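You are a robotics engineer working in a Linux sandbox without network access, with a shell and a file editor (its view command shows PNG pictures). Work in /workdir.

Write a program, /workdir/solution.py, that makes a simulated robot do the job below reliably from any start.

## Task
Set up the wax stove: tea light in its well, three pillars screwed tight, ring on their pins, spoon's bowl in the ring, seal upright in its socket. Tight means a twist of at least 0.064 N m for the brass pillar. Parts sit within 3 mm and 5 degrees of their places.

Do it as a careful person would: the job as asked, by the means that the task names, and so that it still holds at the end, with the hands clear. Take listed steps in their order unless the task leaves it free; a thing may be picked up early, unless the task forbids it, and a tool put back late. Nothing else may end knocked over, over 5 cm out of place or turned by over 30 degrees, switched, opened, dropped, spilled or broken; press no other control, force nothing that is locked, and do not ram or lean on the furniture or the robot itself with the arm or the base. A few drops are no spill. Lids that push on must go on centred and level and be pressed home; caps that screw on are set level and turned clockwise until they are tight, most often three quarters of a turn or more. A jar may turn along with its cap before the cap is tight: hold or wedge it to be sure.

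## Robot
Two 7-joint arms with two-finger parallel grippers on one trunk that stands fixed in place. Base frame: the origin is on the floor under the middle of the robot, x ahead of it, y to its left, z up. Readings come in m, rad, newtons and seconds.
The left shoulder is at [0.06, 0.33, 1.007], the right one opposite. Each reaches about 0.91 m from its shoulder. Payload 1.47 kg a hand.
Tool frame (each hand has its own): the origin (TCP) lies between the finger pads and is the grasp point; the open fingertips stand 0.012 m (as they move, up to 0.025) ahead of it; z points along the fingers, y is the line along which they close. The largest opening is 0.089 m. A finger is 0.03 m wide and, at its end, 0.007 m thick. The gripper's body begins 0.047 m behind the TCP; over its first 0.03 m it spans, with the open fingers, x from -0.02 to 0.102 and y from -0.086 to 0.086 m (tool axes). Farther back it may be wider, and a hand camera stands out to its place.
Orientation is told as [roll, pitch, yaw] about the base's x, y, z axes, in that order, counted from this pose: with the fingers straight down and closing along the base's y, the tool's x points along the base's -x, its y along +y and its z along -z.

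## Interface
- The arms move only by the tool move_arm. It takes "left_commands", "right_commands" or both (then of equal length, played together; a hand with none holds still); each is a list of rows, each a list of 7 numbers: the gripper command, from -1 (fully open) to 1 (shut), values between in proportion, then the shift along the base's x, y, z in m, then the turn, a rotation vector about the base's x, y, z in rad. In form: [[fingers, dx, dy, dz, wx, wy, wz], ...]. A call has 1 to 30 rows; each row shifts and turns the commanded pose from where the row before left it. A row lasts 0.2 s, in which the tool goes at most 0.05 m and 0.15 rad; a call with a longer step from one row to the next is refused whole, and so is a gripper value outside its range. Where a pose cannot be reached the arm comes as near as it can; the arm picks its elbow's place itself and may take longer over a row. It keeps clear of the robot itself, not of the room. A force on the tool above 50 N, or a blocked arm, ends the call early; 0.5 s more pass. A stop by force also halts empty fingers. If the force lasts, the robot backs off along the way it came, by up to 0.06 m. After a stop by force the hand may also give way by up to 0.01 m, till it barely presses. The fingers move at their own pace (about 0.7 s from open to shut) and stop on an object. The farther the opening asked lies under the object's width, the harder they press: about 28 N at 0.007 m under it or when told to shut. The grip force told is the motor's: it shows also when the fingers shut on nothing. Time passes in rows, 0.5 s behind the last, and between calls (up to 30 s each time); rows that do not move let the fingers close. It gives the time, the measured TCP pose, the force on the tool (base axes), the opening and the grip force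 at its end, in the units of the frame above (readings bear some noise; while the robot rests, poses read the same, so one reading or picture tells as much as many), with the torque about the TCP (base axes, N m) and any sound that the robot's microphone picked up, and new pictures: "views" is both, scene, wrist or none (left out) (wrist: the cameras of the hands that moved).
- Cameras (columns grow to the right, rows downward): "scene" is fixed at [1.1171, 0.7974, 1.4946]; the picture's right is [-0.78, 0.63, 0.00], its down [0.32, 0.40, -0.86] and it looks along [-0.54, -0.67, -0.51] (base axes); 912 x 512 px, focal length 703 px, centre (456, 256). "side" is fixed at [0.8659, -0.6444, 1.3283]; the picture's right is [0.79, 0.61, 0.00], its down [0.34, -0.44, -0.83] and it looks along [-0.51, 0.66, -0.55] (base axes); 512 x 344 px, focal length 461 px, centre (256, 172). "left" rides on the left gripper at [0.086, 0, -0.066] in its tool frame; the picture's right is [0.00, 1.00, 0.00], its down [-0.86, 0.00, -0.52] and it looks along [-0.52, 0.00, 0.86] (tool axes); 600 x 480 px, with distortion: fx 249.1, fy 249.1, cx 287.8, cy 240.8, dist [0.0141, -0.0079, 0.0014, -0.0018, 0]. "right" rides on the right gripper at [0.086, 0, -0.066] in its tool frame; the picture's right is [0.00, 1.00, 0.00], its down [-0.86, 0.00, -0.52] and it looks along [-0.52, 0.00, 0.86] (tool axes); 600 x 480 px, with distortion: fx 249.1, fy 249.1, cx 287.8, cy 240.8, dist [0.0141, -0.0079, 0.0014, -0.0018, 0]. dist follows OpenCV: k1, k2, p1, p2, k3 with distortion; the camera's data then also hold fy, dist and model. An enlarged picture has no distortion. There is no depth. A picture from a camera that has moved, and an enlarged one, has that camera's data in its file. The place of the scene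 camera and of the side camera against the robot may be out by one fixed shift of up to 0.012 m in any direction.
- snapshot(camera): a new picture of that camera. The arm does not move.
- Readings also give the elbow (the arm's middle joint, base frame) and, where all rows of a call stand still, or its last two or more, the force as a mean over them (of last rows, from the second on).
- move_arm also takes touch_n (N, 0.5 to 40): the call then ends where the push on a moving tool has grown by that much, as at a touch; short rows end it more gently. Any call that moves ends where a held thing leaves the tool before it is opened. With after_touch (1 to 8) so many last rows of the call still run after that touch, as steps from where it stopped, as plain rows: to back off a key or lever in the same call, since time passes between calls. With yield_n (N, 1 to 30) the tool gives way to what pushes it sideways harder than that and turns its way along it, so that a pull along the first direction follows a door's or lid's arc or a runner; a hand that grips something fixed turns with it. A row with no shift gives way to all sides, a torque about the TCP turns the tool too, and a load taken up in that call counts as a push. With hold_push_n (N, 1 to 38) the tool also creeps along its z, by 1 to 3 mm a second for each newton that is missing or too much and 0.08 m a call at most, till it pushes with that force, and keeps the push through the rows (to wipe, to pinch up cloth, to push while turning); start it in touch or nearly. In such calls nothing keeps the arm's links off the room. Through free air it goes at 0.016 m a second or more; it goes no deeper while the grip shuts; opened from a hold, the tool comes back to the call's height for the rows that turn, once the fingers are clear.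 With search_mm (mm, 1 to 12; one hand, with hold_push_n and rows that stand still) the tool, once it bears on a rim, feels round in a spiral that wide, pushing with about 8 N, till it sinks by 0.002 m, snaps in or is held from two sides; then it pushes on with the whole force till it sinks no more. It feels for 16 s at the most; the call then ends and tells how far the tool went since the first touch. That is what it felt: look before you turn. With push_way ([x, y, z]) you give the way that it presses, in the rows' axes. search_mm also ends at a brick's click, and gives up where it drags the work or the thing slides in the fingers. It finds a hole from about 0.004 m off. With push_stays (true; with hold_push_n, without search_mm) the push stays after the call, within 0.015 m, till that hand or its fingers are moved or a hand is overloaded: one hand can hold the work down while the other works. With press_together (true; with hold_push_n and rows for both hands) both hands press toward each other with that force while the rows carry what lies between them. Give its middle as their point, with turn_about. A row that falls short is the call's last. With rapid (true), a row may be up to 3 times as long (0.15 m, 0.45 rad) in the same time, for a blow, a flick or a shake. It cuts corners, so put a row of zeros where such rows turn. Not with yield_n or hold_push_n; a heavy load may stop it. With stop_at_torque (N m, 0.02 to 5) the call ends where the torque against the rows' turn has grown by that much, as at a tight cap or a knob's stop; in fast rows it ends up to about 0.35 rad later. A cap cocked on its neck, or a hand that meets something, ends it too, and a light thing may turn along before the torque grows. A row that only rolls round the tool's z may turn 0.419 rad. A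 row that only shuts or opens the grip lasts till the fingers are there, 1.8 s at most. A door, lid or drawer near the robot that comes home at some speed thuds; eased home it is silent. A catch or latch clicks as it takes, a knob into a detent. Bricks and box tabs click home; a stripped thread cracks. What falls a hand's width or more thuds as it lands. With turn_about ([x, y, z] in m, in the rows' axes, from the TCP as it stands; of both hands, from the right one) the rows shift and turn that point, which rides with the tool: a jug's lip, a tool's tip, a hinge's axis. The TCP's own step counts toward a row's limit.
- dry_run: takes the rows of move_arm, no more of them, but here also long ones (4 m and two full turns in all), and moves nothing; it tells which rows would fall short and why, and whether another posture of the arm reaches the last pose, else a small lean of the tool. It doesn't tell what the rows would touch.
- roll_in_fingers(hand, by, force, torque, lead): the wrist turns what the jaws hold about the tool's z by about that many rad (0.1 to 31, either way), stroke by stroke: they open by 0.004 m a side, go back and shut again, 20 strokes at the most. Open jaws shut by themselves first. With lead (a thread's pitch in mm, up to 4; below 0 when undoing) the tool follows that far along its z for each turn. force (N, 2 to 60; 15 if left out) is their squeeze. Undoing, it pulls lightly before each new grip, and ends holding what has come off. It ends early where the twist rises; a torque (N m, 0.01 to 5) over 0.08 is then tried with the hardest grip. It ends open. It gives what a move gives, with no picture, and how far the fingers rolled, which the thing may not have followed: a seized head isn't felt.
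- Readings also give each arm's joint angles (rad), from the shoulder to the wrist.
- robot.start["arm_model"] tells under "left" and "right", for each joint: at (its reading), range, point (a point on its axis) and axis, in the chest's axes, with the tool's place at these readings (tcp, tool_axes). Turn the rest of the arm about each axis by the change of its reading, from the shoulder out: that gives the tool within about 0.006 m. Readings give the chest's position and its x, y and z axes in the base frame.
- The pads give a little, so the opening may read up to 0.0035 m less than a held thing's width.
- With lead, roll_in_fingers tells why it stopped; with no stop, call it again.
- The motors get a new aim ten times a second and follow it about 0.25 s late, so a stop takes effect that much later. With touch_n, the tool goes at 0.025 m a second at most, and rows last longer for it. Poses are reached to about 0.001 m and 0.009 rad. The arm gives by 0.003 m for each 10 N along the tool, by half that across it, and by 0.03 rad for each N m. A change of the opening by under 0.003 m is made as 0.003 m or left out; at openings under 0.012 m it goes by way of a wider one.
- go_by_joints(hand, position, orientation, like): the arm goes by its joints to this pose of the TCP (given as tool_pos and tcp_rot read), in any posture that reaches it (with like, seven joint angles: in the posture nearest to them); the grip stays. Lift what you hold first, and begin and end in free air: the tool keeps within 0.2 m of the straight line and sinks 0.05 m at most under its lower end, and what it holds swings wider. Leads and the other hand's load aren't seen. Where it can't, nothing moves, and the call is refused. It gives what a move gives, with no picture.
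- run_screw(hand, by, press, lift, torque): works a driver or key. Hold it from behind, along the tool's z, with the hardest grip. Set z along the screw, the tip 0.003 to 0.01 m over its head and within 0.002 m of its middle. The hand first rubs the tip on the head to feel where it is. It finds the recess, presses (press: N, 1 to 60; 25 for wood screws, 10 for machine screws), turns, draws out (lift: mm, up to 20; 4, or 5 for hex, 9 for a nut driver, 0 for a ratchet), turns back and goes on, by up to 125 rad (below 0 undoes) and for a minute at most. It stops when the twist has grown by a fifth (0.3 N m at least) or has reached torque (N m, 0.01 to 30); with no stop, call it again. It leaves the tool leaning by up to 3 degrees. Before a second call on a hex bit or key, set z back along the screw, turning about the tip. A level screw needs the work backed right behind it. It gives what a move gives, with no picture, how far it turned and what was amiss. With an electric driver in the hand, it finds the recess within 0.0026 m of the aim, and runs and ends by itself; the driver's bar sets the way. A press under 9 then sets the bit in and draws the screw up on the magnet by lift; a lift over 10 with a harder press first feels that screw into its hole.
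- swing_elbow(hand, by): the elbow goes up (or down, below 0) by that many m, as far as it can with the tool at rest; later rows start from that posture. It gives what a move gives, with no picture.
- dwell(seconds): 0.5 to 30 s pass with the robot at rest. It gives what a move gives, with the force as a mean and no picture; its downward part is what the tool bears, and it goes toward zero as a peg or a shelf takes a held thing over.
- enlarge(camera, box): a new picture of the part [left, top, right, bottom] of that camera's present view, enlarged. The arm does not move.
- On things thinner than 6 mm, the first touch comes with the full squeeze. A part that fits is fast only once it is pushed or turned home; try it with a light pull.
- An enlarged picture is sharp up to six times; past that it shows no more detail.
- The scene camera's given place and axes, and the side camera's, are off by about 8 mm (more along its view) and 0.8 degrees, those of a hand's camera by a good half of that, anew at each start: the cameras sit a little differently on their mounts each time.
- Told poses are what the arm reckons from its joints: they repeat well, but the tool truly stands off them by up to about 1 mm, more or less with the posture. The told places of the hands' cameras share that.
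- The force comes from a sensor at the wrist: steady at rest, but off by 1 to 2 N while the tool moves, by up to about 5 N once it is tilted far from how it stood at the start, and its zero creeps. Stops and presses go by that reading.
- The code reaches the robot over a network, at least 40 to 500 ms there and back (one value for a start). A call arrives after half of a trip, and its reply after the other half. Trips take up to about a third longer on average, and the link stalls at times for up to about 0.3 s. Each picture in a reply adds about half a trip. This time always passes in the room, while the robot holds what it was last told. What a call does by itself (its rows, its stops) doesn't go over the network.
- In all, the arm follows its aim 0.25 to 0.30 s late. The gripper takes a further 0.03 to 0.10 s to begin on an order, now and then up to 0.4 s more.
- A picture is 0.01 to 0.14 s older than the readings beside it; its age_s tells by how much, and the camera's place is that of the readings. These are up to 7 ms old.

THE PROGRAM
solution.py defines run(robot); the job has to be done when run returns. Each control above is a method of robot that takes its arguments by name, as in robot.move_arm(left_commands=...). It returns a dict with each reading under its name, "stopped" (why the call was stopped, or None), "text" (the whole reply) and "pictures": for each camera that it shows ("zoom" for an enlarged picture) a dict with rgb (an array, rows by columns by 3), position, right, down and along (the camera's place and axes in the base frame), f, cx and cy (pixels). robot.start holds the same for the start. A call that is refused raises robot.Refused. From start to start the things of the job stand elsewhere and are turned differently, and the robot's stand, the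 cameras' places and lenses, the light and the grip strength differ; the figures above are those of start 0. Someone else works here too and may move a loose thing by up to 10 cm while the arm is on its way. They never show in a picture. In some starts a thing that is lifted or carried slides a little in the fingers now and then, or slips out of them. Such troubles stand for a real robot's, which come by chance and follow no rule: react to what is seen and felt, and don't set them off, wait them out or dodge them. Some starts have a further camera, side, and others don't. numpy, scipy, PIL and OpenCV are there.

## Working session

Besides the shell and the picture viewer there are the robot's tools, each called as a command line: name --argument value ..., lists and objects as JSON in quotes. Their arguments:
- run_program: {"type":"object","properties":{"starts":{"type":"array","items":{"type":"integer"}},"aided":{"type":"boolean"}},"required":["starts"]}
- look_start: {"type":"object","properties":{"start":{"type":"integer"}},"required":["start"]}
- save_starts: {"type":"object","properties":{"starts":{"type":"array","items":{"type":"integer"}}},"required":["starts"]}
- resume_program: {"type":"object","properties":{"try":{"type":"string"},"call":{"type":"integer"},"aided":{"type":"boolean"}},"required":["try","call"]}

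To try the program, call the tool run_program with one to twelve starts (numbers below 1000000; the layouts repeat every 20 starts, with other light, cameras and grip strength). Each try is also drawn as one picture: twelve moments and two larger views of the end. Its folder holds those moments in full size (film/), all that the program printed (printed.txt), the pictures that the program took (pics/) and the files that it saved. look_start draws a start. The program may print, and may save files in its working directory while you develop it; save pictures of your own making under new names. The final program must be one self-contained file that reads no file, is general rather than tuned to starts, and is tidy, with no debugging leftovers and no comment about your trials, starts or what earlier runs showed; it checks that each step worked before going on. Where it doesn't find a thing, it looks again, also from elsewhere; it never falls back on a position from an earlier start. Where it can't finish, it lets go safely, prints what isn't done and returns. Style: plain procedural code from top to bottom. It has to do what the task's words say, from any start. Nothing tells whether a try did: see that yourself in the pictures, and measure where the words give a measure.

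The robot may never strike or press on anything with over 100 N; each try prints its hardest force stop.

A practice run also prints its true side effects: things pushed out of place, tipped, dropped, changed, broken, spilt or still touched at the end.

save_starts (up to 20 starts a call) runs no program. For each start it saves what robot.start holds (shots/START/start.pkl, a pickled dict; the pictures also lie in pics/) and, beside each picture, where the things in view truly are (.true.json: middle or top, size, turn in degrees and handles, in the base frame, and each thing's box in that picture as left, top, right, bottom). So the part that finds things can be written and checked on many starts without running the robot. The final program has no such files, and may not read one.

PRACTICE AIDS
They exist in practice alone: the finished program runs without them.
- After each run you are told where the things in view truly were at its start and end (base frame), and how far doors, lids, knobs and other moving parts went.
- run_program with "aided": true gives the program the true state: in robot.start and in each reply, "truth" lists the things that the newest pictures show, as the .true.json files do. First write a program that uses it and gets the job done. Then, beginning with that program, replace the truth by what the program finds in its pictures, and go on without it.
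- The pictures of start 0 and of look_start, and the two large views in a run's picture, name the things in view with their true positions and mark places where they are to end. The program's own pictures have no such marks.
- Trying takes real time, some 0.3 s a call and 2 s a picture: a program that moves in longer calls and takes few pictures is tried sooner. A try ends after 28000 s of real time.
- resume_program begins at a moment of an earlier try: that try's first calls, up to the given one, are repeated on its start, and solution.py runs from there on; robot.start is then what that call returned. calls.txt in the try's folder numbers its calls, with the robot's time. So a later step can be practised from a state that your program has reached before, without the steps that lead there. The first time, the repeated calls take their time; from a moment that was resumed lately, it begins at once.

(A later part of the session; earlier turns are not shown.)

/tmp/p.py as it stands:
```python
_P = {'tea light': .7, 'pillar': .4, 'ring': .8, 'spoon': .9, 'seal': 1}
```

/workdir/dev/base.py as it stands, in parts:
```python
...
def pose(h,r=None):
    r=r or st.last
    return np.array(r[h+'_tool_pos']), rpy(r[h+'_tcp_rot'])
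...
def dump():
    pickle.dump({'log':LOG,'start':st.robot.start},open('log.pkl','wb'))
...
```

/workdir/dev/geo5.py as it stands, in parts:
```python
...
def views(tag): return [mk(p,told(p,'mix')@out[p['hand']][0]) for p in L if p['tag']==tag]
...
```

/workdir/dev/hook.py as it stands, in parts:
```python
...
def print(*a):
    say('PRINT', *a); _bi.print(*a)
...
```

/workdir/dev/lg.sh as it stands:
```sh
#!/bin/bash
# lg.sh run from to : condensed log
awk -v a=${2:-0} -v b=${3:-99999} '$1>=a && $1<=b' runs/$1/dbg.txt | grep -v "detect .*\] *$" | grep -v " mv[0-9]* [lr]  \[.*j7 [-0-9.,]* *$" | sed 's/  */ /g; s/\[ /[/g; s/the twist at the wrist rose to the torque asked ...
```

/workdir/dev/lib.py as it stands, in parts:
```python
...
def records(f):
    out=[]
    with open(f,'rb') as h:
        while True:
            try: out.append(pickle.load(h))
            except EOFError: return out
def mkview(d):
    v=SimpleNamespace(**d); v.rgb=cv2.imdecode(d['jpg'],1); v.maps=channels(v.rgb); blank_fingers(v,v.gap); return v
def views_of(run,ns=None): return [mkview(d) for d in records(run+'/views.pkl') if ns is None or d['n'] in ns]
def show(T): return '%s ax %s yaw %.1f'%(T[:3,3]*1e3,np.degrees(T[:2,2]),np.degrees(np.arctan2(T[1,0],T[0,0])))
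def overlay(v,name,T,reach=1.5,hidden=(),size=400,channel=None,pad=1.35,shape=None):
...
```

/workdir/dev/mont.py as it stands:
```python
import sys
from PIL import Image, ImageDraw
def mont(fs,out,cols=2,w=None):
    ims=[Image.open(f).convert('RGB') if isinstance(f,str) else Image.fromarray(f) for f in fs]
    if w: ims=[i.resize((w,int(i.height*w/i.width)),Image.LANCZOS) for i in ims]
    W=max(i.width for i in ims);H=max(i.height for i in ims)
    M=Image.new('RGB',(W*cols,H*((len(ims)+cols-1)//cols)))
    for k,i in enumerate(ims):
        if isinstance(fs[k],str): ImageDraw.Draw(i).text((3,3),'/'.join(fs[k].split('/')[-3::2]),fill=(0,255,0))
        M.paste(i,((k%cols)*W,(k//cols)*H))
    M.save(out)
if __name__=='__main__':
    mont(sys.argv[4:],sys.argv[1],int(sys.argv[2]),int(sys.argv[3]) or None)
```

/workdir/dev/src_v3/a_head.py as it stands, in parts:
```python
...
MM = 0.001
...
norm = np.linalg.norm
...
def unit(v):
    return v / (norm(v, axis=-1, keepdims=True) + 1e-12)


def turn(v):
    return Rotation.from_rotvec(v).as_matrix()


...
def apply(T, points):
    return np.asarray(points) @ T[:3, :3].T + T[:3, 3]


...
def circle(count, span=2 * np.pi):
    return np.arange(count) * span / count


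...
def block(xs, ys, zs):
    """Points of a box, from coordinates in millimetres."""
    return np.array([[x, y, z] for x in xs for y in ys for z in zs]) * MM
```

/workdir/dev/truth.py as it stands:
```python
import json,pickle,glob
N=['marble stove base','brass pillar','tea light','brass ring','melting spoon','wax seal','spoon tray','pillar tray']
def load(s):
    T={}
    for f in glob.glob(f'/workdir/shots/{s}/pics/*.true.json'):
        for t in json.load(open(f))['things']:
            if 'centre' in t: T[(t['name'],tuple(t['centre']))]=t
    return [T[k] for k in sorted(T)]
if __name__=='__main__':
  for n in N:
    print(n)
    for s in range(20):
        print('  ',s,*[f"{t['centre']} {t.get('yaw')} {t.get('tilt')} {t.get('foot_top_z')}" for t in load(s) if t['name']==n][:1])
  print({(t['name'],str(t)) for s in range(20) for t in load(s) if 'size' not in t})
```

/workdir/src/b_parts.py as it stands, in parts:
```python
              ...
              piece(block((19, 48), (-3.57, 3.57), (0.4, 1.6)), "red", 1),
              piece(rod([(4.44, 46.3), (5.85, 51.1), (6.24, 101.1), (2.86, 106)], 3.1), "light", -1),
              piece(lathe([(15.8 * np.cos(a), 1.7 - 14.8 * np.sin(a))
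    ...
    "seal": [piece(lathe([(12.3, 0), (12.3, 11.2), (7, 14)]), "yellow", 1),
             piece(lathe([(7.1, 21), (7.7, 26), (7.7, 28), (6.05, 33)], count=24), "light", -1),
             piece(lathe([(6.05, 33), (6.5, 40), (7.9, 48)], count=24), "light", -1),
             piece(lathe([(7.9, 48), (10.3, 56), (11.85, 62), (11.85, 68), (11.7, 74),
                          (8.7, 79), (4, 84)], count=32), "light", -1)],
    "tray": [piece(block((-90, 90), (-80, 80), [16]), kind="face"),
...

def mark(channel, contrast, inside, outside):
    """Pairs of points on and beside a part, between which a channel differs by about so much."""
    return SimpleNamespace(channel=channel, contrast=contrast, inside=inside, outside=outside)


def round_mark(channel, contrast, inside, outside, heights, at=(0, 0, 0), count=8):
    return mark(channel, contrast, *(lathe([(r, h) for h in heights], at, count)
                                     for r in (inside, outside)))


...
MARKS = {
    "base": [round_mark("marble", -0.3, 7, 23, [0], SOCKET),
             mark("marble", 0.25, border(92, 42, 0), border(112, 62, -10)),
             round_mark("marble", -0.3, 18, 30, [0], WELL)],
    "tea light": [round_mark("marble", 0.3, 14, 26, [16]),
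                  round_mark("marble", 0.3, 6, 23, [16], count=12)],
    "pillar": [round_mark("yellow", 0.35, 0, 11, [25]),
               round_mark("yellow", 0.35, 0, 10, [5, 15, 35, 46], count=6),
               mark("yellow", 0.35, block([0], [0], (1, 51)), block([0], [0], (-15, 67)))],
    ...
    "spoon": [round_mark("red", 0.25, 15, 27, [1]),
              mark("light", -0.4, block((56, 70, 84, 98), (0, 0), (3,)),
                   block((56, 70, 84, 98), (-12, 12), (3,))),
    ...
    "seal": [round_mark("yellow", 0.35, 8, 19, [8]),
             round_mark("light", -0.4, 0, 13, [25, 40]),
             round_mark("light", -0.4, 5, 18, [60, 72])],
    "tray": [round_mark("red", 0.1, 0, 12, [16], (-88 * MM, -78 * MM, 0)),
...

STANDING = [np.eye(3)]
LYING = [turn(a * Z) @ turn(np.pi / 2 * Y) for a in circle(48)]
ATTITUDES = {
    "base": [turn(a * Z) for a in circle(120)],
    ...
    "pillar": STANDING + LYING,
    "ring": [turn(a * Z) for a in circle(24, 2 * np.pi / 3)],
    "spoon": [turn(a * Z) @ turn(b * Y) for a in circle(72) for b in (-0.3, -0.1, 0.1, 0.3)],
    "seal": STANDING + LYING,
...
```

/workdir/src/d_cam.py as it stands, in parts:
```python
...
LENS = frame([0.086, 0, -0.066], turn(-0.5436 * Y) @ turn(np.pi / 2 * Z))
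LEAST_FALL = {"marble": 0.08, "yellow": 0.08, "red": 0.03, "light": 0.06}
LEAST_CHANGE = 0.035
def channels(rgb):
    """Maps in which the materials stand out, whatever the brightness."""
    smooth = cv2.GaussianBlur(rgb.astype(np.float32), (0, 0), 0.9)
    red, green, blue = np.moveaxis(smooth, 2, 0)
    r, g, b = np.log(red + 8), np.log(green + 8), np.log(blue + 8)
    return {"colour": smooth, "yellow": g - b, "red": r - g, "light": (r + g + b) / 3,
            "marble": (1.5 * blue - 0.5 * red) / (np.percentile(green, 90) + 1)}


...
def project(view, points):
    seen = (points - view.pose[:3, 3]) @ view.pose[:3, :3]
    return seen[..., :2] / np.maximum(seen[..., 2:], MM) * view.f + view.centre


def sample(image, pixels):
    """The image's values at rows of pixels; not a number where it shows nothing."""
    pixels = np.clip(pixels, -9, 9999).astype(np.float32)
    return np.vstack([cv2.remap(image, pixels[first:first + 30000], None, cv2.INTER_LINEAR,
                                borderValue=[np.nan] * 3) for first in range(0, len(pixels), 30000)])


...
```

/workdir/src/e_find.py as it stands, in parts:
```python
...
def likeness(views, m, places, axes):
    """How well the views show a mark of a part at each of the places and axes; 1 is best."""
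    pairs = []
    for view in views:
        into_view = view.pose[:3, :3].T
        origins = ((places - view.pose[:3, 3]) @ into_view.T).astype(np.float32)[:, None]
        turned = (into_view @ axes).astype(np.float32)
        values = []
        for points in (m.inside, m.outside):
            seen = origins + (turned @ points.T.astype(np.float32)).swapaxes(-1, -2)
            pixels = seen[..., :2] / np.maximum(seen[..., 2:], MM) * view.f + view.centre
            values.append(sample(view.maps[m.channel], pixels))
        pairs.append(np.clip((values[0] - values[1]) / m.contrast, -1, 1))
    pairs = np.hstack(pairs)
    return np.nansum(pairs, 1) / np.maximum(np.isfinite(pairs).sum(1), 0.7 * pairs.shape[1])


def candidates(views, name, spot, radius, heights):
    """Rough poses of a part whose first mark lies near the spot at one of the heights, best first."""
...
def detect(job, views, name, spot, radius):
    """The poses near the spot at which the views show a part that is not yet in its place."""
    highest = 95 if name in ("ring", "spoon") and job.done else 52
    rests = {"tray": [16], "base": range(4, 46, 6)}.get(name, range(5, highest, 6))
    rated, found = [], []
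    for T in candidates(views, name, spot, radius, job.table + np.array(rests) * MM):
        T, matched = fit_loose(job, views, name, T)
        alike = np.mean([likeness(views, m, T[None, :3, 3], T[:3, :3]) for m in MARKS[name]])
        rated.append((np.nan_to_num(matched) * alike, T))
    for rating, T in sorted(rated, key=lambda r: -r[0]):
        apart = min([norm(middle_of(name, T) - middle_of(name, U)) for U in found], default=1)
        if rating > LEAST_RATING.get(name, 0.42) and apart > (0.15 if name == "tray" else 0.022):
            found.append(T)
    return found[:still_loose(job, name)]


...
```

```bash
cd /workdir; for s in 100 101 102 103 104 105 106 107; do echo == $s; grep -A0 "DROP\|FOUND\|PRINT" runs/016_start$s/dbg.txt | sed 's/  */ /g' | awk '/DROP/{p=1; print; next} /FOUND/{if(p)print; p=0}' | cut -c1-170; done; python3 - <<'E'
exec(open('/workdir/dev/lib.py').read())
ims=[]
for s,nm in ((100,'wax seal'),(101,'wax seal'),(105,'wax seal'),(107,'wax seal'),(102,'melting spoon'),(103,'brass pillar')):
    R=records('/workdir/runs/016_start%d/views.pkl'%s)
    import re
    L=open('/workdir/runs/016_start%d/dbg.txt'%s).read().split('\n')
    i=[k for k,l in enumerate(L) if 'left the fingers' in l][-1]
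    l=[l for l in L[i:] if 'detect' in l][0]
    ns=list(map(int,re.search(r'\[(\d+), (\d+)\]',l).groups()))
    print(s,[x[:200] for x in L[i:] if 'detect '+nm.split()[1] in x][:3])
    for d in R:
        if d['n'] in ns:
            ims.append(cv2.resize(cv2.imdecode(d['jpg'],1),(400,320))); print([t for t in d['truth'] if t['name']==nm][:1])
g=np.vstack([np.hstack(ims[i:i+4]) for i in range(0,12,4)])
cv2.imwrite('/tmp/m.png',g[...,::-1])
E
```

```text
== 100
 384.9 DROP pillar travel 0.11
 399.1 FOUND pillar [([0.563, 0.24, 0.796], 0), ([0.568, 0.134, 0.796], 0), ([0.627, -0.04, 0.812], 1)]
 846.0 DROP ring travel 0.14
 861.9 FOUND ring [([0.555, -0.233, 0.782], 5)]
 954.6 DROP spoon travel 0.81
 971.3 FOUND spoon [([0.62, -0.174, 0.767], 5)]
1069.9 DROP seal travel 0.26
== 101
 117.9 DROP tea light up 0.12
 129.3 FOUND tea light [([0.54, 0.191, 0.767], 0)]
 489.2 DROP pillar travel 0.91
 587.0 FOUND pillar [([0.633, 0.043, 0.778], 61), ([0.57, -0.01, 0.81], 0), ([0.604, -0.047, 0.81], 0)]
 760.9 DROP ring travel 0.70
 774.2 FOUND ring [([0.623, -0.109, 0.785], 0)]
 875.0 DROP spoon travel 0.76
 893.3 FOUND spoon [([0.549, -0.075, 0.767], 5)]
 969.1 DROP seal up 0.44
 980.2 FOUND seal [([0.648, -0.358, 0.809], 0)]
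== 102
 661.9 DROP ring travel 0.72
 682.5 FOUND ring [([0.477, 0.079, 0.78], 26)]
 779.1 DROP spoon up 0.73
 794.5 FOUND spoon [([0.407, -0.07, 0.767], 15)]
== 103
 378.7 DROP pillar travel 0.11
 392.2 FOUND pillar [([0.555, 0.439, 0.796], 0), ([0.605, 0.36, 0.774], 90), ([0.547, 0.15, 0.81], 0)]
== 104
 168.5 DROP pillar travel 0.12
 179.2 FOUND pillar [([0.622, 0.329, 0.796], 0), ([0.61, 0.317, 0.796], 0), ([0.593, 0.265, 0.796], 0)]
 798.7 DROP spoon up 0.69
 811.5 FOUND spoon [([0.488, -0.093, 0.767], 5)]
 881.5 DROP seal travel 0.32
 892.7 FOUND seal [([0.571, -0.206, 0.809], 0)]
== 105
 499.1 DROP pillar up 0.58
 511.4 FOUND pillar [([0.599, 0.289, 0.796], 0), ([0.555, 0.016, 0.81], 0), ([0.506, 0.029, 0.81], 0)]
 682.4 DROP ring travel 0.77
 702.8 FOUND ring [([0.563, -0.038, 0.779], 24)]
 795.4 DROP spoon travel 0.23
 808.1 FOUND spoon [([0.525, -0.268, 0.778], 1)]
 896.0 DROP seal up 0.83
== 106
 112.4 DROP tea light travel 0.58
 124.0 FOUND tea light [([0.49, 0.221, 0.767], 0)]
 205.8 DROP pillar travel 0.92
 229.5 FOUND pillar [([0.503, 0.399, 0.796], 0), ([0.517, 0.346, 0.796], 0), ([0.53, 0.171, 0.789], 89)]
 578.7 DROP pillar travel 0.25
 589.9 FOUND pillar [([0.504, 0.341, 0.796], 0), ([0.522, 0.131, 0.811], 1), ([0.473, 0.139, 0.81], 1)]
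 741.1 DROP ring up 0.59
 753.2 FOUND ring [([0.52, -0.057, 0.783], 0)]
 826.9 DROP spoon travel 0.32
 849.5 FOUND spoon [([0.46, -0.029, 0.777], 11)]
 925.2 DROP seal up 0.44
 939.5 FOUND seal [([0.457, -0.106, 0.809], 0)]
== 107
 143.8 DROP tea light up 0.74
 154.6 FOUND tea light [([0.541, 0.304, 0.775], 0)]
 509.1 DROP pillar travel 0.34
 613.1 FOUND pillar [([0.577, 0.277, 0.774], 90), ([0.638, 0.009, 0.81], 0), ([0.588, 0.001, 0.81], 0)]
 984.0 DROP ring travel 0.48
 997.3 FOUND ring [([0.614, -0.058, 0.784], 7)]
1132.6 DROP spoon travel 0.64
1147.0 FOUND spoon [([0.633, -0.116, 0.78], 13)]
1294.2 DROP seal travel 0.03
100 ['1084.0    detect seal [451, 454] 1.0s [0.32 0.33 0.26 0.   0.27 0.18 0.24 0.23 0.   0.27] ', '1094.7    detect seal [457, 460] 1.0s [0.32 0.38 0.2  0.34 0.1  0.27 0.33 0.23] ', '1106.3    detect seal [463, 466] 1.1s [0.36 0.39 0.36 0.3  0.22 0.22 0.3  0.23 0.25 0.22] ']
[{'name': 'wax seal', 'centre': [0.521, -0.275, 0.78], 'size': [0.025, 0.025, 0.084], 'yaw': 102.0, 'tilt': 91, 'foot_top_z': [0.762, 0.797]}]
[{'name': 'wax seal', 'centre': [0.521, -0.275, 0.78], 'size': [0.025, 0.025, 0.084], 'yaw': 102.0, 'tilt': 91, 'foot_top_z': [0.762, 0.797]}]
101 ['1004.1    detect seal [524, 527] 1.1s [0.76 0.2  0.38 0.45 0.19 0.21 0.2  0.33 0.31 0.23] ', '1014.8    detect seal [530, 533] 1.1s [0.42 0.69 0.27 0.4  0.66 0.35 0.28 0.23 0.36 0.27] ', '1024.7    detect seal [536, 539] 1.5s [0.84 0.26 0.85 0.45 0.44 0.39 0.28 0.23 0.3  0.34] [ 637.2 -356.6  780.6] ax [-84.3   3. ] yaw 175.6 ERR [-0.6 -0.4  0.2] t84']
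[{'name': 'wax seal', 'centre': [0.596, -0.354, 0.784], 'size': [0.025, 0.025, 0.084], 'yaw': 106.0, 'tilt': 84, 'foot_top_z': [0.765, 0.803]}]
[{'name': 'wax seal', 'centre': [0.596, -0.354, 0.784], 'size': [0.025, 0.025, 0.084], 'yaw': 106.0, 'tilt': 84, 'foot_top_z': [0.765, 0.803]}]
105 [' 908.3    detect seal [428, 431] 1.1s [0.72 0.72 0.28 0.2  0.25 0.2  0.24 0.19 0.2  0.24] ', ' 917.2    detect seal [434, 437] 1.1s [0.74 0.74 0.56 0.37 0.38 0.28 0.27 0.29 0.31 0.2 ] ', ' 926.6    detect seal [440, 443] 1.1s [0.43 0.4  0.5  0.55 0.8  0.27 0.33 0.25 0.44 0.25] [ 586.4 -346.6  772.4] ax [-88.    1.6] yaw 8.1 ERR [ 0.4 -0.4 -0.4] t91']
[{'name': 'wax seal', 'centre': [0.544, -0.345, 0.772], 'size': [0.025, 0.025, 0.084], 'yaw': -91.0, 'tilt': 91, 'foot_top_z': [0.753, 0.79]}]
[{'name': 'wax seal', 'centre': [0.544, -0.345, 0.772], 'size': [0.025, 0.025, 0.084], 'yaw': -91.0, 'tilt': 91, 'foot_top_z': [0.753, 0.79]}]
107 ['1305.3    detect seal [673, 676] 1.4s [0.39 0.42 0.33 0.3  0.21 0.22 0.21 0.26 0.24 0.21] ', '1314.6    detect seal [679, 682] 1.1s [0.28 0.43 0.3  0.34 0.25 0.21 0.29 0.27 0.34] ', '1324.5    detect seal [685, 688] 1.5s [0.28 0.28 0.23 0.2  0.23 0.23 0.2  0.14 0.25 0.18] ']
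[{'name': 'wax seal', 'centre': [0.707, -0.245, 0.773], 'size': [0.025, 0.025, 0.084], 'yaw': 36.0, 'tilt': 88, 'foot_top_z': [0.757, 0.79]}]
[{'name': 'wax seal', 'centre': [0.707, -0.245, 0.773], 'size': [0.025, 0.025, 0.084], 'yaw': 36.0, 'tilt': 88, 'foot_top_z': [0.757, 0.79]}]
102 [' 794.5    detect spoon [321, 324] 1.0s [0.61 0.6  0.43 0.34 0.36] [ 404.5 -112.1  772.3] ax [-11.6   6.4] yaw 83.7 ERR [ 2.5 -0.3 -0.3] t15', ' 805.5    detect spoon [327, 330] 1.1s [0.55 0.39 0.24 0.37 0.28] [ 404.3 -112.4  772. ] ax [-12.8   5.4] yaw 80.2 ERR [ 5.  -0.7  0.9] t15', ' 818.2    detect spoon [333, 336] 1.3s [0.52 0.33 0.36 0.35 0.37] ']
[{'name': 'melting spoon', 'centre': [0.407, -0.07, 0.767], 'size': [0.127, 0.042, 0.022], 'yaw': 87.0, 'tilt': 15, 'foot_top_z': [0.745, 0.789]}]
[{'name': 'melting spoon', 'centre': [0.407, -0.07, 0.767], 'size': [0.127, 0.042, 0.022], 'yaw': 87.0, 'tilt': 15, 'foot_top_z': [0.745, 0.789]}]
103 [' 392.2    detect pillar [168, 171] 0.8s [0.93 0.54 0.69 0.91  nan 0.94 0.6  0.   0.57 0.69 0.77 0.74 0.  ] [555.7 439.4 767.9] ax [-0.  0.] yaw -0.1 ERR [0.7 0.4 0.4] t0 | [593.6 385.7 773.9] ax [ 26.', ' 539.4    detect pillar [210, 213] 0.8s [0.85 0.72 0.49 0.66 0.49 0.22 0.29 0.42 0.22 0.72 0.79 0.71 0.77 0.5  0.31 0.33 0.41 0.2 ] [618.1 336.8 774. ] ax [-26.6  63.4] yaw 117.1 ERR [0.4 2.3 0.3] t90', ' 551.7    detect pillar [216, 219] 1.0s [0.86 0.86 0.43 0.61 0.31 0.46 0.57 0.12 0.19 0.51 0.96 0.35 0.43 0.27 0.5  0.44 0.07 0.18] ']
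[{'name': 'brass pillar', 'centre': [0.555, 0.439, 0.796], 'size': [0.012, 0.012, 0.056], 'yaw': -75.0, 'tilt': 0, 'foot_top_z': [0.767, 0.824]}]
[{'name': 'brass pillar', 'centre': [0.555, 0.439, 0.796], 'size': [0.012, 0.012, 0.056], 'yaw': -75.0, 'tilt': 0, 'foot_top_z': [0.767, 0.824]}]
```

View /tmp/m.png

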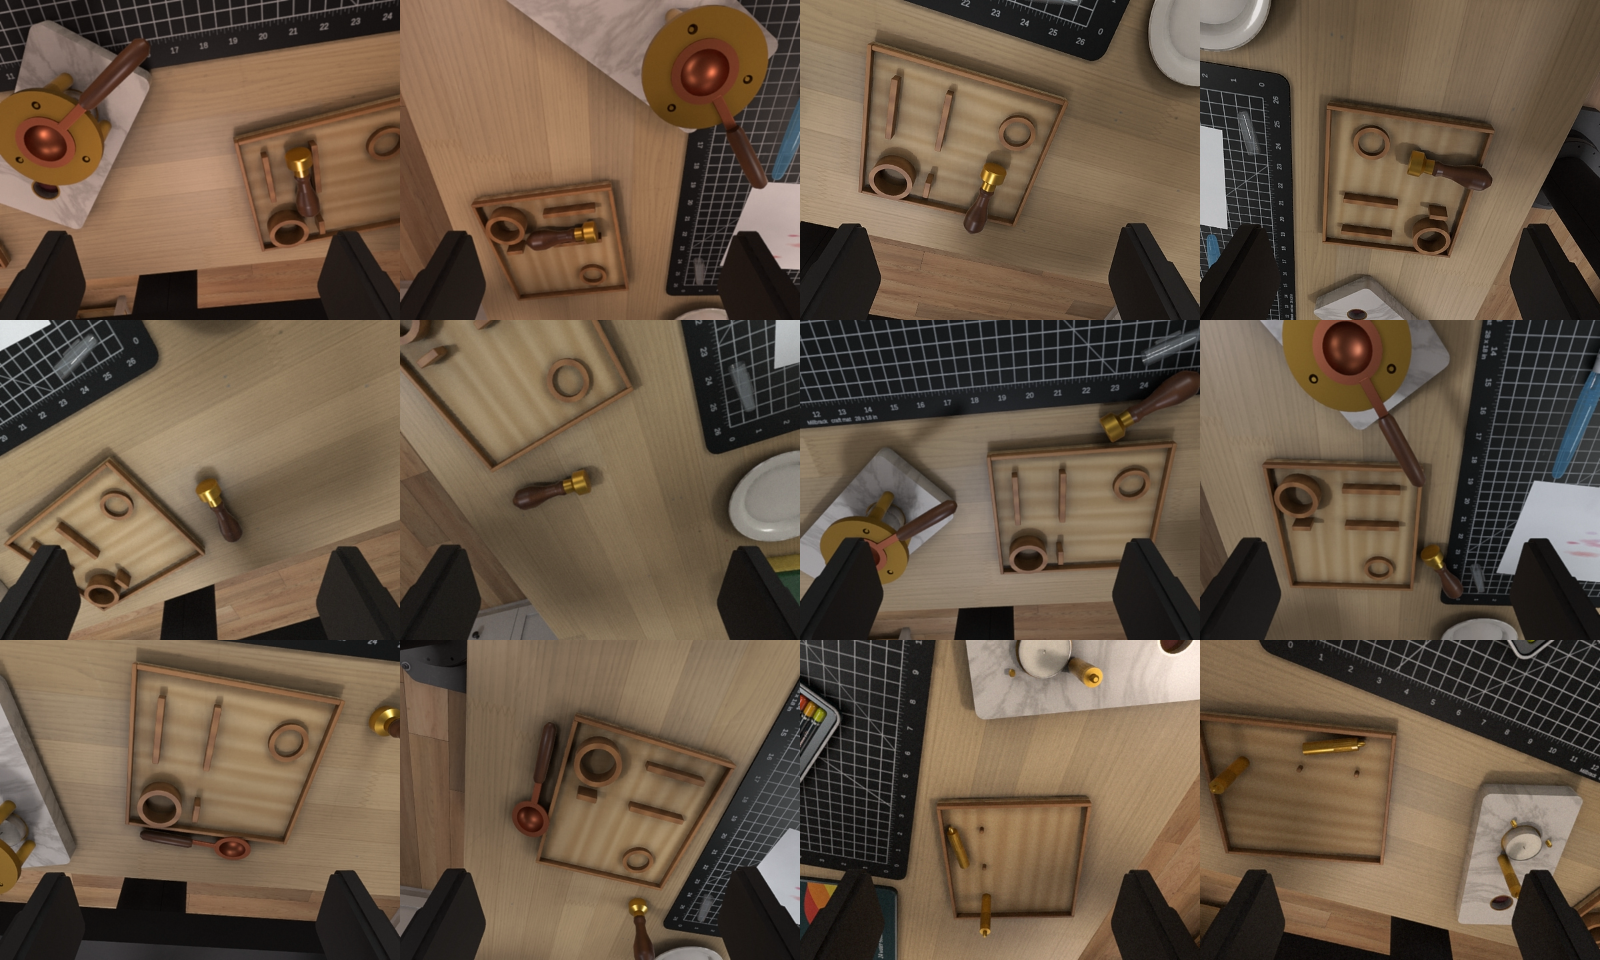

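```bash
cd /workdir && cat > dev/bench.py <<'E'
# bench.py names runs... : replays detect on logged view pairs
exec(open('dev/lib.py').read())
import re,time
TN={'base':'marble stove base','tea light':'tea light','pillar':'brass pillar','ring':'brass ring','spoon':'melting spoon','seal':'wax seal'}
MID={k:np.array(v)*MM for k,v in {'base':[0,0,-7],'tea light':[0,0,8],'pillar':[0,0,28.5],'ring':[0,0,3.5],'spoon':[42.5,0,-1.8],'seal':[0,0,42]}.items()}
def pairs(run):
    out={}
    for l in open(run+'/dbg.txt'):
        m=re.search(r'detect (tea light|pillar|ring|spoon|seal) \[(\d+), (\d+)\]',l)
        if m: out.setdefault((int(m[2]),int(m[3])),[]).append(m[1])
    return out
def spot_of(views,z):
    P=[]
    for v in views:
        d=v.pose[:3,:3]@np.r_[(np.array([300,240])-v.centre)/v.f,1]; P.append(v.pose[:3,3]+d*(z-v.pose[2,3])/d[2])
    return np.mean(P,0)
def inview(views,c):
    return all(np.isfinite(sample(v.maps['light'],project(v,c+np.array([[[0,0,0],[.02,0,0],[-.02,0,0],[0,.02,0],[0,-.02,0]]])))).all() for v in views)
def cases(run,names):
    S=records(run+'/states.pkl'); R={d['n']:d for d in records(run+'/views.pkl')}
    for ns,nm in pairs(run).items():
        nm=[n for n in nm if n in names]
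        if not nm: continue
        st=([S[0]]+[s for s in S if s[0]<=ns[0]])[-1]; job=SimpleNamespace(**st[1])
        views=[mkview(R[n]) for n in ns]
        yield ns,job,views,nm
if __name__=='__main__':
    names=sys.argv[1].split(','); tot={}
    for run in sys.argv[2:]:
        for ns,job,views,nm in cases(run,names):
            spot=spot_of(views,job.table+.02); radius=.05 if views[0].f>700 else .16 if norm(views[0].pose[:3,3]-spot)<.33 else .22
            tr=(views[0].truth or [])+(views[1].truth or [])
            for name in nm:
                T={tuple(t['centre']):t for t in tr if t['name']==TN[name] and 'centre' in t}.values()
                T=[t for t in T if all(norm(apply(job.base@P,MID[name])-t['centre'])>.006 for n,P in job.done if n==name)]
                t0=time.time(); found=detect(job,views,name,spot,radius); dt=time.time()-t0
                c=tot.setdefault(name,[0,0,0,0,0]); c[3]+=dt; c[4]+=1
                for U in found:
                    if not any(norm(apply(U,MID[name])-t['centre'])<.008 for t in T): c[2]+=1; print(run[5:],ns,name,'FALSE',show(U),[(t['centre'],t['tilt']) for t in T][:1])
                for t in T:
                    if abs(np.array(t['centre'])-spot)[:2].max()<radius-.03 and inview(views,np.array(t['centre'])):
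                        c[0]+=1
                        if not any(norm(apply(U,MID[name])-t['centre'])<.008 for U in found): c[1]+=1; print(run[5:],ns,name,'MISS',t['centre'],t['tilt'])
    print({k:'%d in view, %d missed, %d false, %.1fs'%(v[0],v[1],v[2],v[3]/v[4]) for k,v in tot.items()})
E
python3 - <<'E'
exec(open('/workdir/dev/bench.py').read().split("if __name__")[0])
# colours of handle, table, mat
for s,n,pts in ((107,673,{'handle':(1370,380),'mat':(1290,380),'table':(1300,420),'rim':(1100,447),'floor':(1100,540),'marble':(870,480)}),(105,428,{'handle':(226,515),'table':(300,520),'shadow':(205,530)}),(101,524,{'handle':(978,215),'table':(1050,250),'floor':(930,190),'mat':(1010,20)})):
    v=views_of('/workdir/runs/016_start%d'%s,[n])[0]
    for k,(x,y) in pts.items():
        x,y=int(x%400*1.5),int(y%320*1.5); g=lambda c:np.nanmedian(v.maps[c][y-3:y+4,x-3:x+4])
        print(s,k,v.rgb[y,x],'red %.2f light %.2f yellow %.2f brown %.2f'%(g('red'),g('light'),g('yellow'),g('red')-.3*g('light')))
E
(python3 dev/bench.py seal runs/016_start10[0-3] > /tmp/a.txt & python3 dev/bench.py seal runs/016_start10[4-7] > /tmp/b.txt; wait; tail -qn1 /tmp/a.txt /tmp/b.txt)
```

```text
107 handle [31 32 36] red -0.04 light 3.89 yellow -0.05 brown -1.20
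107 mat [75 78 82] red -0.03 light 4.16 yellow -0.05 brown -1.28
107 table [100  91  78] red 0.10 light 4.47 yellow 0.14 brown -1.24
107 rim [53 37 21] red 0.30 light 3.86 yellow 0.38 brown -0.85
107 floor [141 119  91] red 0.16 light 4.82 yellow 0.25 brown -1.29
107 marble [110 105 104] red 0.04 light 4.73 yellow 0.01 brown -1.38
105 handle [48 31 22] red 0.37 light 3.69 yellow 0.24 brown -0.74
105 table [125 107  84] red 0.15 light 4.72 yellow 0.22 brown -1.27
105 shadow [115  99  82] red 0.12 light 4.66 yellow 0.18 brown -1.27
101 handle [56 37 29] red 0.36 light 3.87 yellow 0.20 brown -0.80
101 table [105  86  65] red 0.19 light 4.49 yellow 0.27 brown -1.16
101 floor [113  89  65] red 0.23 light 4.71 yellow 0.23 brown -1.18
101 mat [30 29 31] red 0.00 light 3.62 yellow -0.01 brown -1.08
{'seal': '35 in view, 7 missed, 0 false, 0.9s'}
{'seal': '34 in view, 16 missed, 0 false, 0.9s'}
```

```bash
cd /workdir && python3 - <<'E'
def sub(p,a,b):
    s=open(p).read(); assert s.count(a)==1,(p,a,s.count(a)); open(p,'w').write(s.replace(a,b))
sub('src/d_cam.py','''    return {"colour": smooth, "yellow": g - b, "red": r - g, "light": (r + g + b) / 3,
''','''    light = (r + g + b) / 3
    return {"colour": smooth, "yellow": g - b, "red": r - g, "light": light, "brown": r - g - 0.3 * light,
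''')
sub('src/d_cam.py','"light": 0.06}','"light": 0.06, "brown": 0.04}')
p='src/b_parts.py'
s=open(p).read()
s=s.replace('''3.1), "light", -1)''','''3.1), "brown", 1)''').replace('''count=24), "light", -1)''','''count=24), "brown", 1)''').replace('''count=32), "light", -1)''','''count=32), "brown", 1)''')
open(p,'w').write(s)
sub(p,'''def mark(channel, contrast, inside, outside):
    """Pairs of points on and beside a part, between which a channel differs by about so much."""
    return SimpleNamespace(channel=channel, contrast=contrast, inside=inside, outside=outside)
''','''def mark(channel, contrast, inside, outside, flanks=False):
    """Pairs of points on and beside a part, between which a channel differs by about so much."""
    return SimpleNamespace(channel=channel, contrast=contrast, inside=inside, outside=outside, flanks=flanks)


def flank_mark(channel, contrast, inside, outside, heights):
    """A mark on a turned part, which lies on its two flanks from wherever it is seen."""
    return mark(channel, contrast, *(block((-r, r), [0], heights) for r in (inside, outside)), flanks=True)
''')
sub(p,'''               round_mark("yellow", 0.35, 0, 10, [5, 15, 35, 46], count=6),''','''               flank_mark("yellow", 0.35, 2, 10, range(3, 50, 9)),''')
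sub(p,'''              mark("light", -0.4, block((56''','''              mark("brown", 0.25, block((56''')
sub(p,'''             round_mark("light", -0.4, 0, 13, [25, 40]),
             round_mark("light", -0.4, 5, 18, [60, 72])],''','''             flank_mark("brown", 0.25, 2, 13, (26, 33, 40, 47)),
             flank_mark("brown", 0.25, 6, 17, (56, 63, 70, 77))],''')
sub(p,'''STANDING = [np.eye(3)]
LYING = [turn(a * Z) @ turn(np.pi / 2 * Y) for a in circle(48)]
''','''
def tipped(angles, count):
    return [turn(a * Z) @ turn(b * Y) for a in circle(count) for b in angles]


STANDING = [np.eye(3)]
LYING = tipped(np.radians([60, 75, 90, 105]), 48)
''')
sub(p,'''    "ring": [turn(a * Z) for a in circle(24, 2 * np.pi / 3)],
    "spoon": [turn(a * Z) @ turn(b * Y) for a in circle(72) for b in (-0.3, -0.1, 0.1, 0.3)],''','''    "ring": [R @ turn(a * Z) for R in STANDING + tipped([0.4], 8) for a in circle(24, 2 * np.pi / 3)],
    "spoon": tipped((-0.3, -0.1, 0.1, 0.3), 72),''')
sub('src/e_find.py','''        origins = ((places - view.pose[:3, 3]) @ into_view.T).astype(np.float32)[:, None]
        turned = (into_view @ axes).astype(np.float32)
        values = []
        for points in (m.inside, m.outside):
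            seen = origins + (turned''','''        origins = ((places - view.pose[:3, 3]) @ into_view.T).astype(np.float32)
        turned = (into_view @ axes).astype(np.float32)
        if m.flanks:
            turned[..., 0] = unit(np.cross(origins, turned[..., 2]))
        values = []
        for points in (m.inside, m.outside):
            seen = origins[:, None] + (turned''')
sub('src/e_find.py','''[likeness(views, m, T[None, :3, 3], T[:3, :3]) for m in MARKS[name]]''','''[likeness(views, m, T[None, :3, 3], T[None, :3, :3]) for m in MARKS[name]]''')
E
grep -n '"light"' src/b_parts.py
cat > dev/bench2.py <<'E'
# ratings of true and false candidates
exec(open('dev/bench.py').read().split("if __name__")[0])
names=sys.argv[1].split(','); out=[]
_fl=fit_loose
def fit_loose(job,views,name,T,*a):
    U,q=_fl(job,views,name,T,*a); log.append((U,np.nan_to_num(q),np.mean([likeness(views,m,U[None,:3,3],U[None,:3,:3]) for m in MARKS[name]]))); return U,q
for run in sys.argv[2:]:
    for ns,job,views,nm in cases(run,names):
        spot=spot_of(views,job.table+.02); radius=.05 if views[0].f>700 else .16 if norm(views[0].pose[:3,3]-spot)<.33 else .22
        tr=(views[0].truth or [])+(views[1].truth or [])
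        for name in nm:
            T=list({tuple(t['centre']):t for t in tr if t['name']==TN[name] and 'centre' in t}.values())
            log=[]; t0=time.time(); detect(job,views,name,spot,radius); dt=time.time()-t0
            bad=[(q*a,q,a) for U,q,a in log if not any(norm(apply(U,MID[name])-t['centre'])<.015 for t in T)]
            out.append((name,'F',max(bad,default=(0,0,0)),run[5:],ns,dt))
            for t in T:
                if all(norm(apply(job.base@P,MID[name])-t['centre'])>.006 for n,P in job.done if n==name) and abs(np.array(t['centre'])-spot)[:2].max()<radius-.03 and inview(views,np.array(t['centre'])):
                    good=[(q*a,q,a) for U,q,a in log if norm(apply(U,MID[name])-t['centre'])<.006]
                    out.append((name,'T',max(good,default=(0,0,0)),run[5:],ns,t['tilt']))
pickle.dump(out,open('/tmp/b2_%d.pkl'%os.getpid(),'wb'))
E
cat > dev/b2.sh <<'E'
#!/bin/bash
# b2.sh names runs...
cd /workdir; rm -f /tmp/b2_*.pkl; n=$1; shift; A=(); B=(); i=0
for r in "$@"; do if (( i++ % 2 )); then A+=($r); else B+=($r); fi; done
python3 dev/bench2.py $n "${A[@]}" & python3 dev/bench2.py $n "${B[@]}"; wait
python3 - <<'P'
import pickle,glob,numpy as np
L=[x for f in glob.glob('/tmp/b2_*.pkl') for x in pickle.load(open(f,'rb'))]
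for n in sorted({x[0] for x in L}):
    T=sorted([x for x in L if x[:2]==(n,'T')],key=lambda x:x[2]); F=sorted([x for x in L if x[:2]==(n,'F')],key=lambda x:-x[2][0])
    print(n,len(T),'true pct 5/10/25/50',np.percentile([x[2][0] for x in T],[5,10,25,50]).round(2),'time %.1f'%np.mean([x[5] for x in F]))
    for x in T[:8]: print('   T',np.round(x[2],2),x[3],x[4],x[5])
    for x in F[:4]: print('   F',np.round(x[2],2),x[3],x[4])
P
E
chmod +x dev/b2.sh; time dev/b2.sh seal,pillar runs/016_start10*
```

```text
37:    + [piece(lathe([(2.96, 7)], polar(29 * MM, a), 24), "light", -1, "face") for a in THIRDS],
86:             mark("light", -0.4, *(np.array([polar(r, a, 7) for a in THIRDS]) * MM for r in (29, 22)))],
pillar 169 true pct 5/10/25/50 [0.47 0.53 0.66 0.81] time 1.1
   T [0.37 0.44 0.85] 016_start103 (222, 225) 90
   T [0.41 0.74 0.56] 016_start104 (167, 170) 0
   T [0.42 0.72 0.59] 016_start104 (185, 188) 0
   T [0.43 0.69 0.62] 016_start107 (257, 260) 90
   T [0.43 0.74 0.59] 016_start104 (203, 206) 0
   T [0.45 0.5  0.89] 016_start103 (444, 447) 90
   T [0.46 0.52 0.88] 016_start103 (320, 323) 90
   T [0.47 0.93 0.5 ] 016_start107 (269, 272) 90
   F [0.69 0.7  0.99] 016_start100 (246, 249)
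   F [0.63 0.74 0.84] 016_start107 (318, 321)
   F [0.61 0.77 0.8 ] 016_start107 (378, 381)
   F [0.61 0.75 0.82] 016_start104 (113, 116)
seal 69 true pct 5/10/25/50 [0.45 0.53 0.68 0.76] time 1.3
   T [0.37 0.57 0.66] 016_start100 (502, 505) 91
   T [0.41 0.66 0.63] 016_start107 (679, 682) 88
   T [0.43 0.66 0.64] 016_start100 (457, 460) 91
   T [0.44 0.64 0.69] 016_start100 (451, 454) 91
   T [0.45 0.57 0.8 ] 016_start105 (428, 431) 91
   T [0.45 0.7  0.65] 016_start107 (725, 728) 88
   T [0.46 0.64 0.72] 016_start107 (691, 694) 88
   T [0.55 0.8  0.68] 016_start101 (524, 527) 84
   F [0.53 0.89 0.6 ] 016_start102 (365, 368)
   F [0.51 0.52 0.97] 016_start105 (490, 493)
   F [0.46 0.53 0.87] 016_start101 (592, 595)
   F [0.41 0.51 0.8 ] 016_start105 (452, 455)
real	5m34.703s
user	9m3.499s
sys	0m34.299s
```

```bash
cd /workdir && cat > /tmp/v.py <<'E'
exec(open('dev/bench.py').read().split("if __name__")[0])
ims=[]
for run,ns,name in (('016_start100',(502,505),'seal'),('016_start105',(428,431),'seal'),('016_start102',(365,368),'seal'),('016_start105',(490,493),'seal'),('016_start103',(222,225),'pillar'),('016_start100',(246,249),'pillar'),('016_start107',(318,321),'pillar'),('016_start102',(321,324),'spoon'),('016_start102',(333,336),'spoon')):
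    run='runs/'+run
    S=records(run+'/states.pkl'); job=SimpleNamespace(**([S[0]]+[s for s in S if s[0]<=ns[0]])[-1][1]); views=views_of(run,ns)
    spot=spot_of(views,job.table+.02); radius=.05 if views[0].f>700 else .16 if norm(views[0].pose[:3,3]-spot)<.33 else .22
    F=detect(job,views,name,spot,radius)
    print(run,ns,radius,[show(T) for T in F],[(t['centre'],t['tilt']) for t in views[0].truth if t['name']==TN[name]])
    if not F: F=[fit_loose(job,views,name,candidates(views,name,spot,radius,job.table+np.arange(5,52,6)*MM)[0])[0]]
    ims+=[overlay(v,name,F[-1],1.2,size=260) for v in views]
cv2.imwrite('/tmp/m.png',np.vstack([np.hstack(ims[i:i+6]) for i in range(0,18,6)])[...,::-1])
E
python3 /tmp/v.py
```

```text
runs/016_start100 (502, 505) 0.22 [] [([0.521, -0.275, 0.78], 91)]
runs/016_start105 (428, 431) 0.16 ['[ 582.32 -349.08  766.71] ax [-57.27   1.49] yaw -5.0'] [([0.544, -0.345, 0.772], 91)]
runs/016_start102 (365, 368) 0.16 ['[ 555.75 -219.27  768.89] ax [ 29.43 -44.99] yaw -60.1'] [([0.562, -0.229, 0.801], 0)]
runs/016_start105 (490, 493) 0.22 ['[ 586.49 -346.67  771.95] ax [-57.26   1.93] yaw 9.7'] [([0.544, -0.345, 0.772], 91)]
runs/016_start103 (222, 225) 0.22 [] [([0.585, 0.116, 0.81], 0), ([0.605, 0.36, 0.774], 90), ([0.547, 0.149, 0.81], 0)]
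runs/016_start100 (246, 249) 0.22 ['[562.42 239.92 766.55] ax [-0.   -0.01] yaw 0.0'] [([0.563, 0.24, 0.796], 0), ([0.62, -0.09, 0.812], 1), ([0.627, -0.041, 0.812], 1)]
runs/016_start107 (318, 321) 0.22 ['[558.92 280.22 779.34] ax [ 36.32 -33.8 ] yaw -42.9'] [([0.577, 0.277, 0.774], 90), ([0.638, 0.009, 0.81], 0), ([0.588, 0.001, 0.81], 0)]
runs/016_start102 (321, 324) 0.16 ['[ 404.37 -112.96  770.49] ax [-6.25  8.52] yaw 87.6'] [([0.407, -0.07, 0.767], 15)]
runs/016_start102 (333, 336) 0.16 ['[ 404.47 -112.29  772.11] ax [-11.07   9.73] yaw 85.2'] [([0.407, -0.07, 0.767], 15)]
```

View /tmp/m.png

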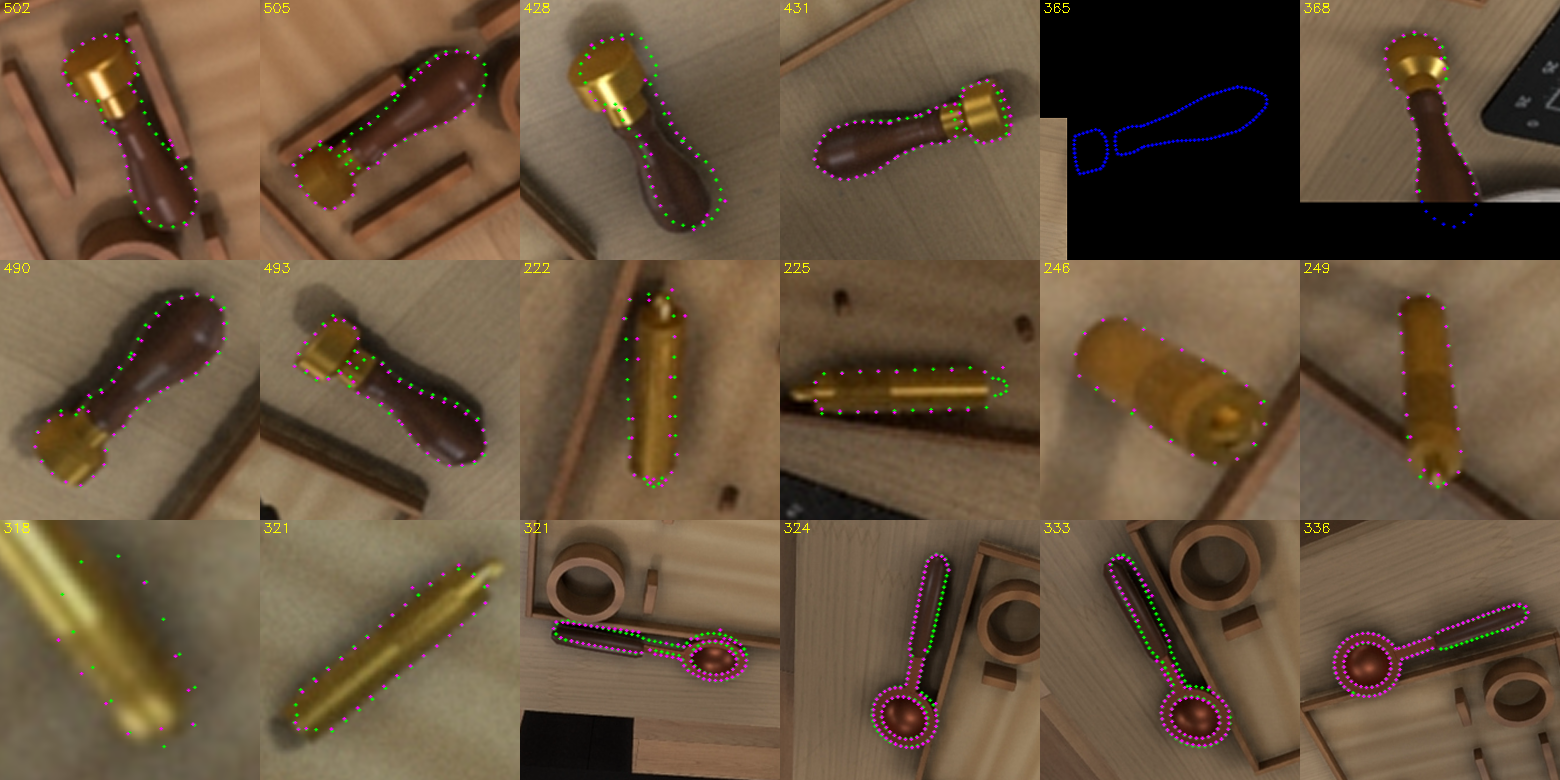

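```bash
cd /workdir && dev/lg.sh 016_start107 1132 1225 200 | grep -v "detect seal\|fit base"; echo; dev/lg.sh 016_start102 790 900 200 | grep -v "detect seal\|fit base" | head -30
```

```text
1132.6 DROP spoon travel 0.64
1137.2 TRUE in hand spoon [-22.8 30.4 139.8] est [22.2 -1.9 26.7] tilt 13 z 0.78 call 558
1138.2 PRINT Setback: the spoon left the fingers
1138.2 BRING spoon after call 559
1147.0 detect spoon [563, 566] 1.6s [0.91 0.45 0.34 0.36 0.35] [640. -74.2 772.8] [-4.1 12.5] yaw -99.6 ERR [0.2 0.4 -0.3] t13
1147.0 FOUND spoon [([0.633, -0.116, 0.78], 13)]
1147.0 PLAN spoon right 0.5s cost 1.5 open 26 held [62.1 0.3 36.9] [11.6 -6.1] yaw -180.0 seat [-42. 0. 57.5] ax [0. 0.] yaw 170.1 lean 0.00 tw 2.07 st 0.528 lean 0.23 tw 1.54 st 0.618
1155.6 fit spoon [571] [640.4 -74. 773.8] [-4. 11.9] yaw -99.7 q 0.96 moved [0.4 0.2 1. ] ERR [0.5 0.5 0.2] t13
1155.6 fit spoon [563, 566, 571] [640.3 -74.1 773.3] [-4.4 12.4] yaw -99.6 q 0.94 moved [0.3 0.1 0.4] ERR [0.5 0.5 0. ] t13
1159.4 #572 mv8 r touch_n=3 [629. -135.1 809.3] F [-0.4, 0.0, -0.2] gap 25.5 
1160.5 fit spoon [574] [640.5 -74.1 773.7] [-3.1 11.9] yaw -99.7 q 0.96 moved [0.2 -0. 0.4] ERR [0.6 0.5 0.2] t13
1160.5 fit spoon [563, 566, 571, 574] [640.4 -74.1 773.5] [-4.7 12.3] yaw -99.6 q 0.95 moved [0.1 -0. 0.2] ERR [0.6 0.5 0.2] t13
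1164.2 TRUE in hand spoon [20.5 0. 29.6] est [20. 0.5 29.6] tilt 13 z 0.795 call 577
1168.6 load [581] [62. 0.4 36.5] [10.3 -6.2] yaw -179.9 moved [-0. 0.3 0.2] q 0.91 max 0.92 n 9 ERR [0.2 0.4 -1.2] t2
1170.8 #583 mv3 r touch_n=3 [645.8 -38.6 885.2] F [-0.3, 0.4, -0.8] gap 12.3 
1171.8 load [585] [62. 0.4 36.2] [10.8 -6.2] yaw -180.0 moved [0. -0. -0.3] q 0.95 max 0.95 n 1 ERR [0.7 0.3 -0. ] t2
1172.9 #587 mv1 r touch_n=3 [645.8 -38.5 880.8] F [-0.4, 0.4, -0.4] gap 12.3 
1176.7 #589 mv12 r touch_n=3 [646.5 -38.2 864.4] F [-0.2, 0.5, -0.1] gap 12.3 row 11: TOUCH
1188.3 fit tea light [596, 599] [611.7 19.1 777.2] [-0.1 -0.5] yaw -81.9 q 0.86 moved [0.5 -0.5 0. ] ERR [0.7 -0.9 1.2] t0
1188.3 fit ring [596, 599] [611.4 19.8 832.3] [-0.1 0. ] yaw 8.5 q 0.89 moved [0.1 0.1 -0.4] ERR [0.4 -0.2 0.8] t0
1188.3 fit spoon [596, 599] [611.8 19.8 839.1] [-0. 0.1] yaw -61.6 q 0.96 moved [0.4 0.1 -0.6] ERR [0. -0.6 0.4] t0
1188.3 BRING seal after call 599

 794.5 detect spoon [321, 324] 1.0s [0.61 0.6 0.43 0.34 0.36] [404.5 -112.1 772.3] [-11.6 6.4] yaw 83.7 ERR [2.5 -0.3 -0.3] t15
 794.5 FOUND spoon [([0.407, -0.07, 0.767], 15)]
 794.5 PRINT Setback: no way was found to take the spoon
 794.5 BRING spoon after call 324
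 805.5 detect spoon [327, 330] 1.1s [0.55 0.39 0.24 0.37 0.28] [404.3 -112.4 772. ] [-12.8 5.4] yaw 80.2 ERR [5. -0.7 0.9] t15
 805.5 FOUND spoon [([0.407, -0.07, 0.767], 15)]
 805.5 PRINT Setback: no way was found to take the spoon
 805.5 BRING spoon after call 330
 840.4 detect spoon [345, 348] 1.8s [0.62 0.36 0.36 0.23 0.67] [405. -111.6 770.5] [-7.9 8.5] yaw 86.6 ERR [0.7 0.1 -4.3] t15
 840.4 FOUND spoon [([0.407, -0.07, 0.767], 15)]
 840.4 PLAN spoon right 0.4s cost 18.6 open 56 held [5.1 -0.1 20.5] [-8. 8.4] yaw -180.0 seat [-42. 0. 57.5] ax [0. 0.] yaw -170.1 lean 0.00 tw 5.35 st 0.337 lean 0.20 tw 3.69 st 0.567
 855.7 fit spoon [354] [404.4 -112.4 772.4] [-13.7 6. ] yaw 87.3 q 0.76 moved [-0.5 -0.8 1.9] ERR [-0.1 -0.4 -0.4] t15
 855.7 fit spoon [345, 348, 354] [404.5 -112. 771.6] [-13.5 5.9] yaw 87.3 q 0.77 moved [-0.5 -0.4 1.2] ERR [-0.1 0.1 -1.1] t15
 861.0 #355 mv10 r touch_n=3 [404.5 -107.2 791.7] F [-0.1, -0.6, 0.1] gap 55.6 
 862.2 fit spoon [357] [404.2 -112.2 772.4] [-14.1 6.1] yaw 87.1 q 0.83 moved [-0.3 -0.2 0.8] ERR [-0.2 -0.1 -0.4] t15
 862.2 fit spoon [345, 348, 354, 357] [404.4 -112.2 772.4] [-14. 6.2] yaw 87.1 q 0.80 moved [-0.1 -0.2 0.8] ERR [-0.1 -0.1 -0.5] t15
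 871.8 PRINT Setback: the fingers did not close on the spoon alone
 873.4 BRING spoon after call 361
```

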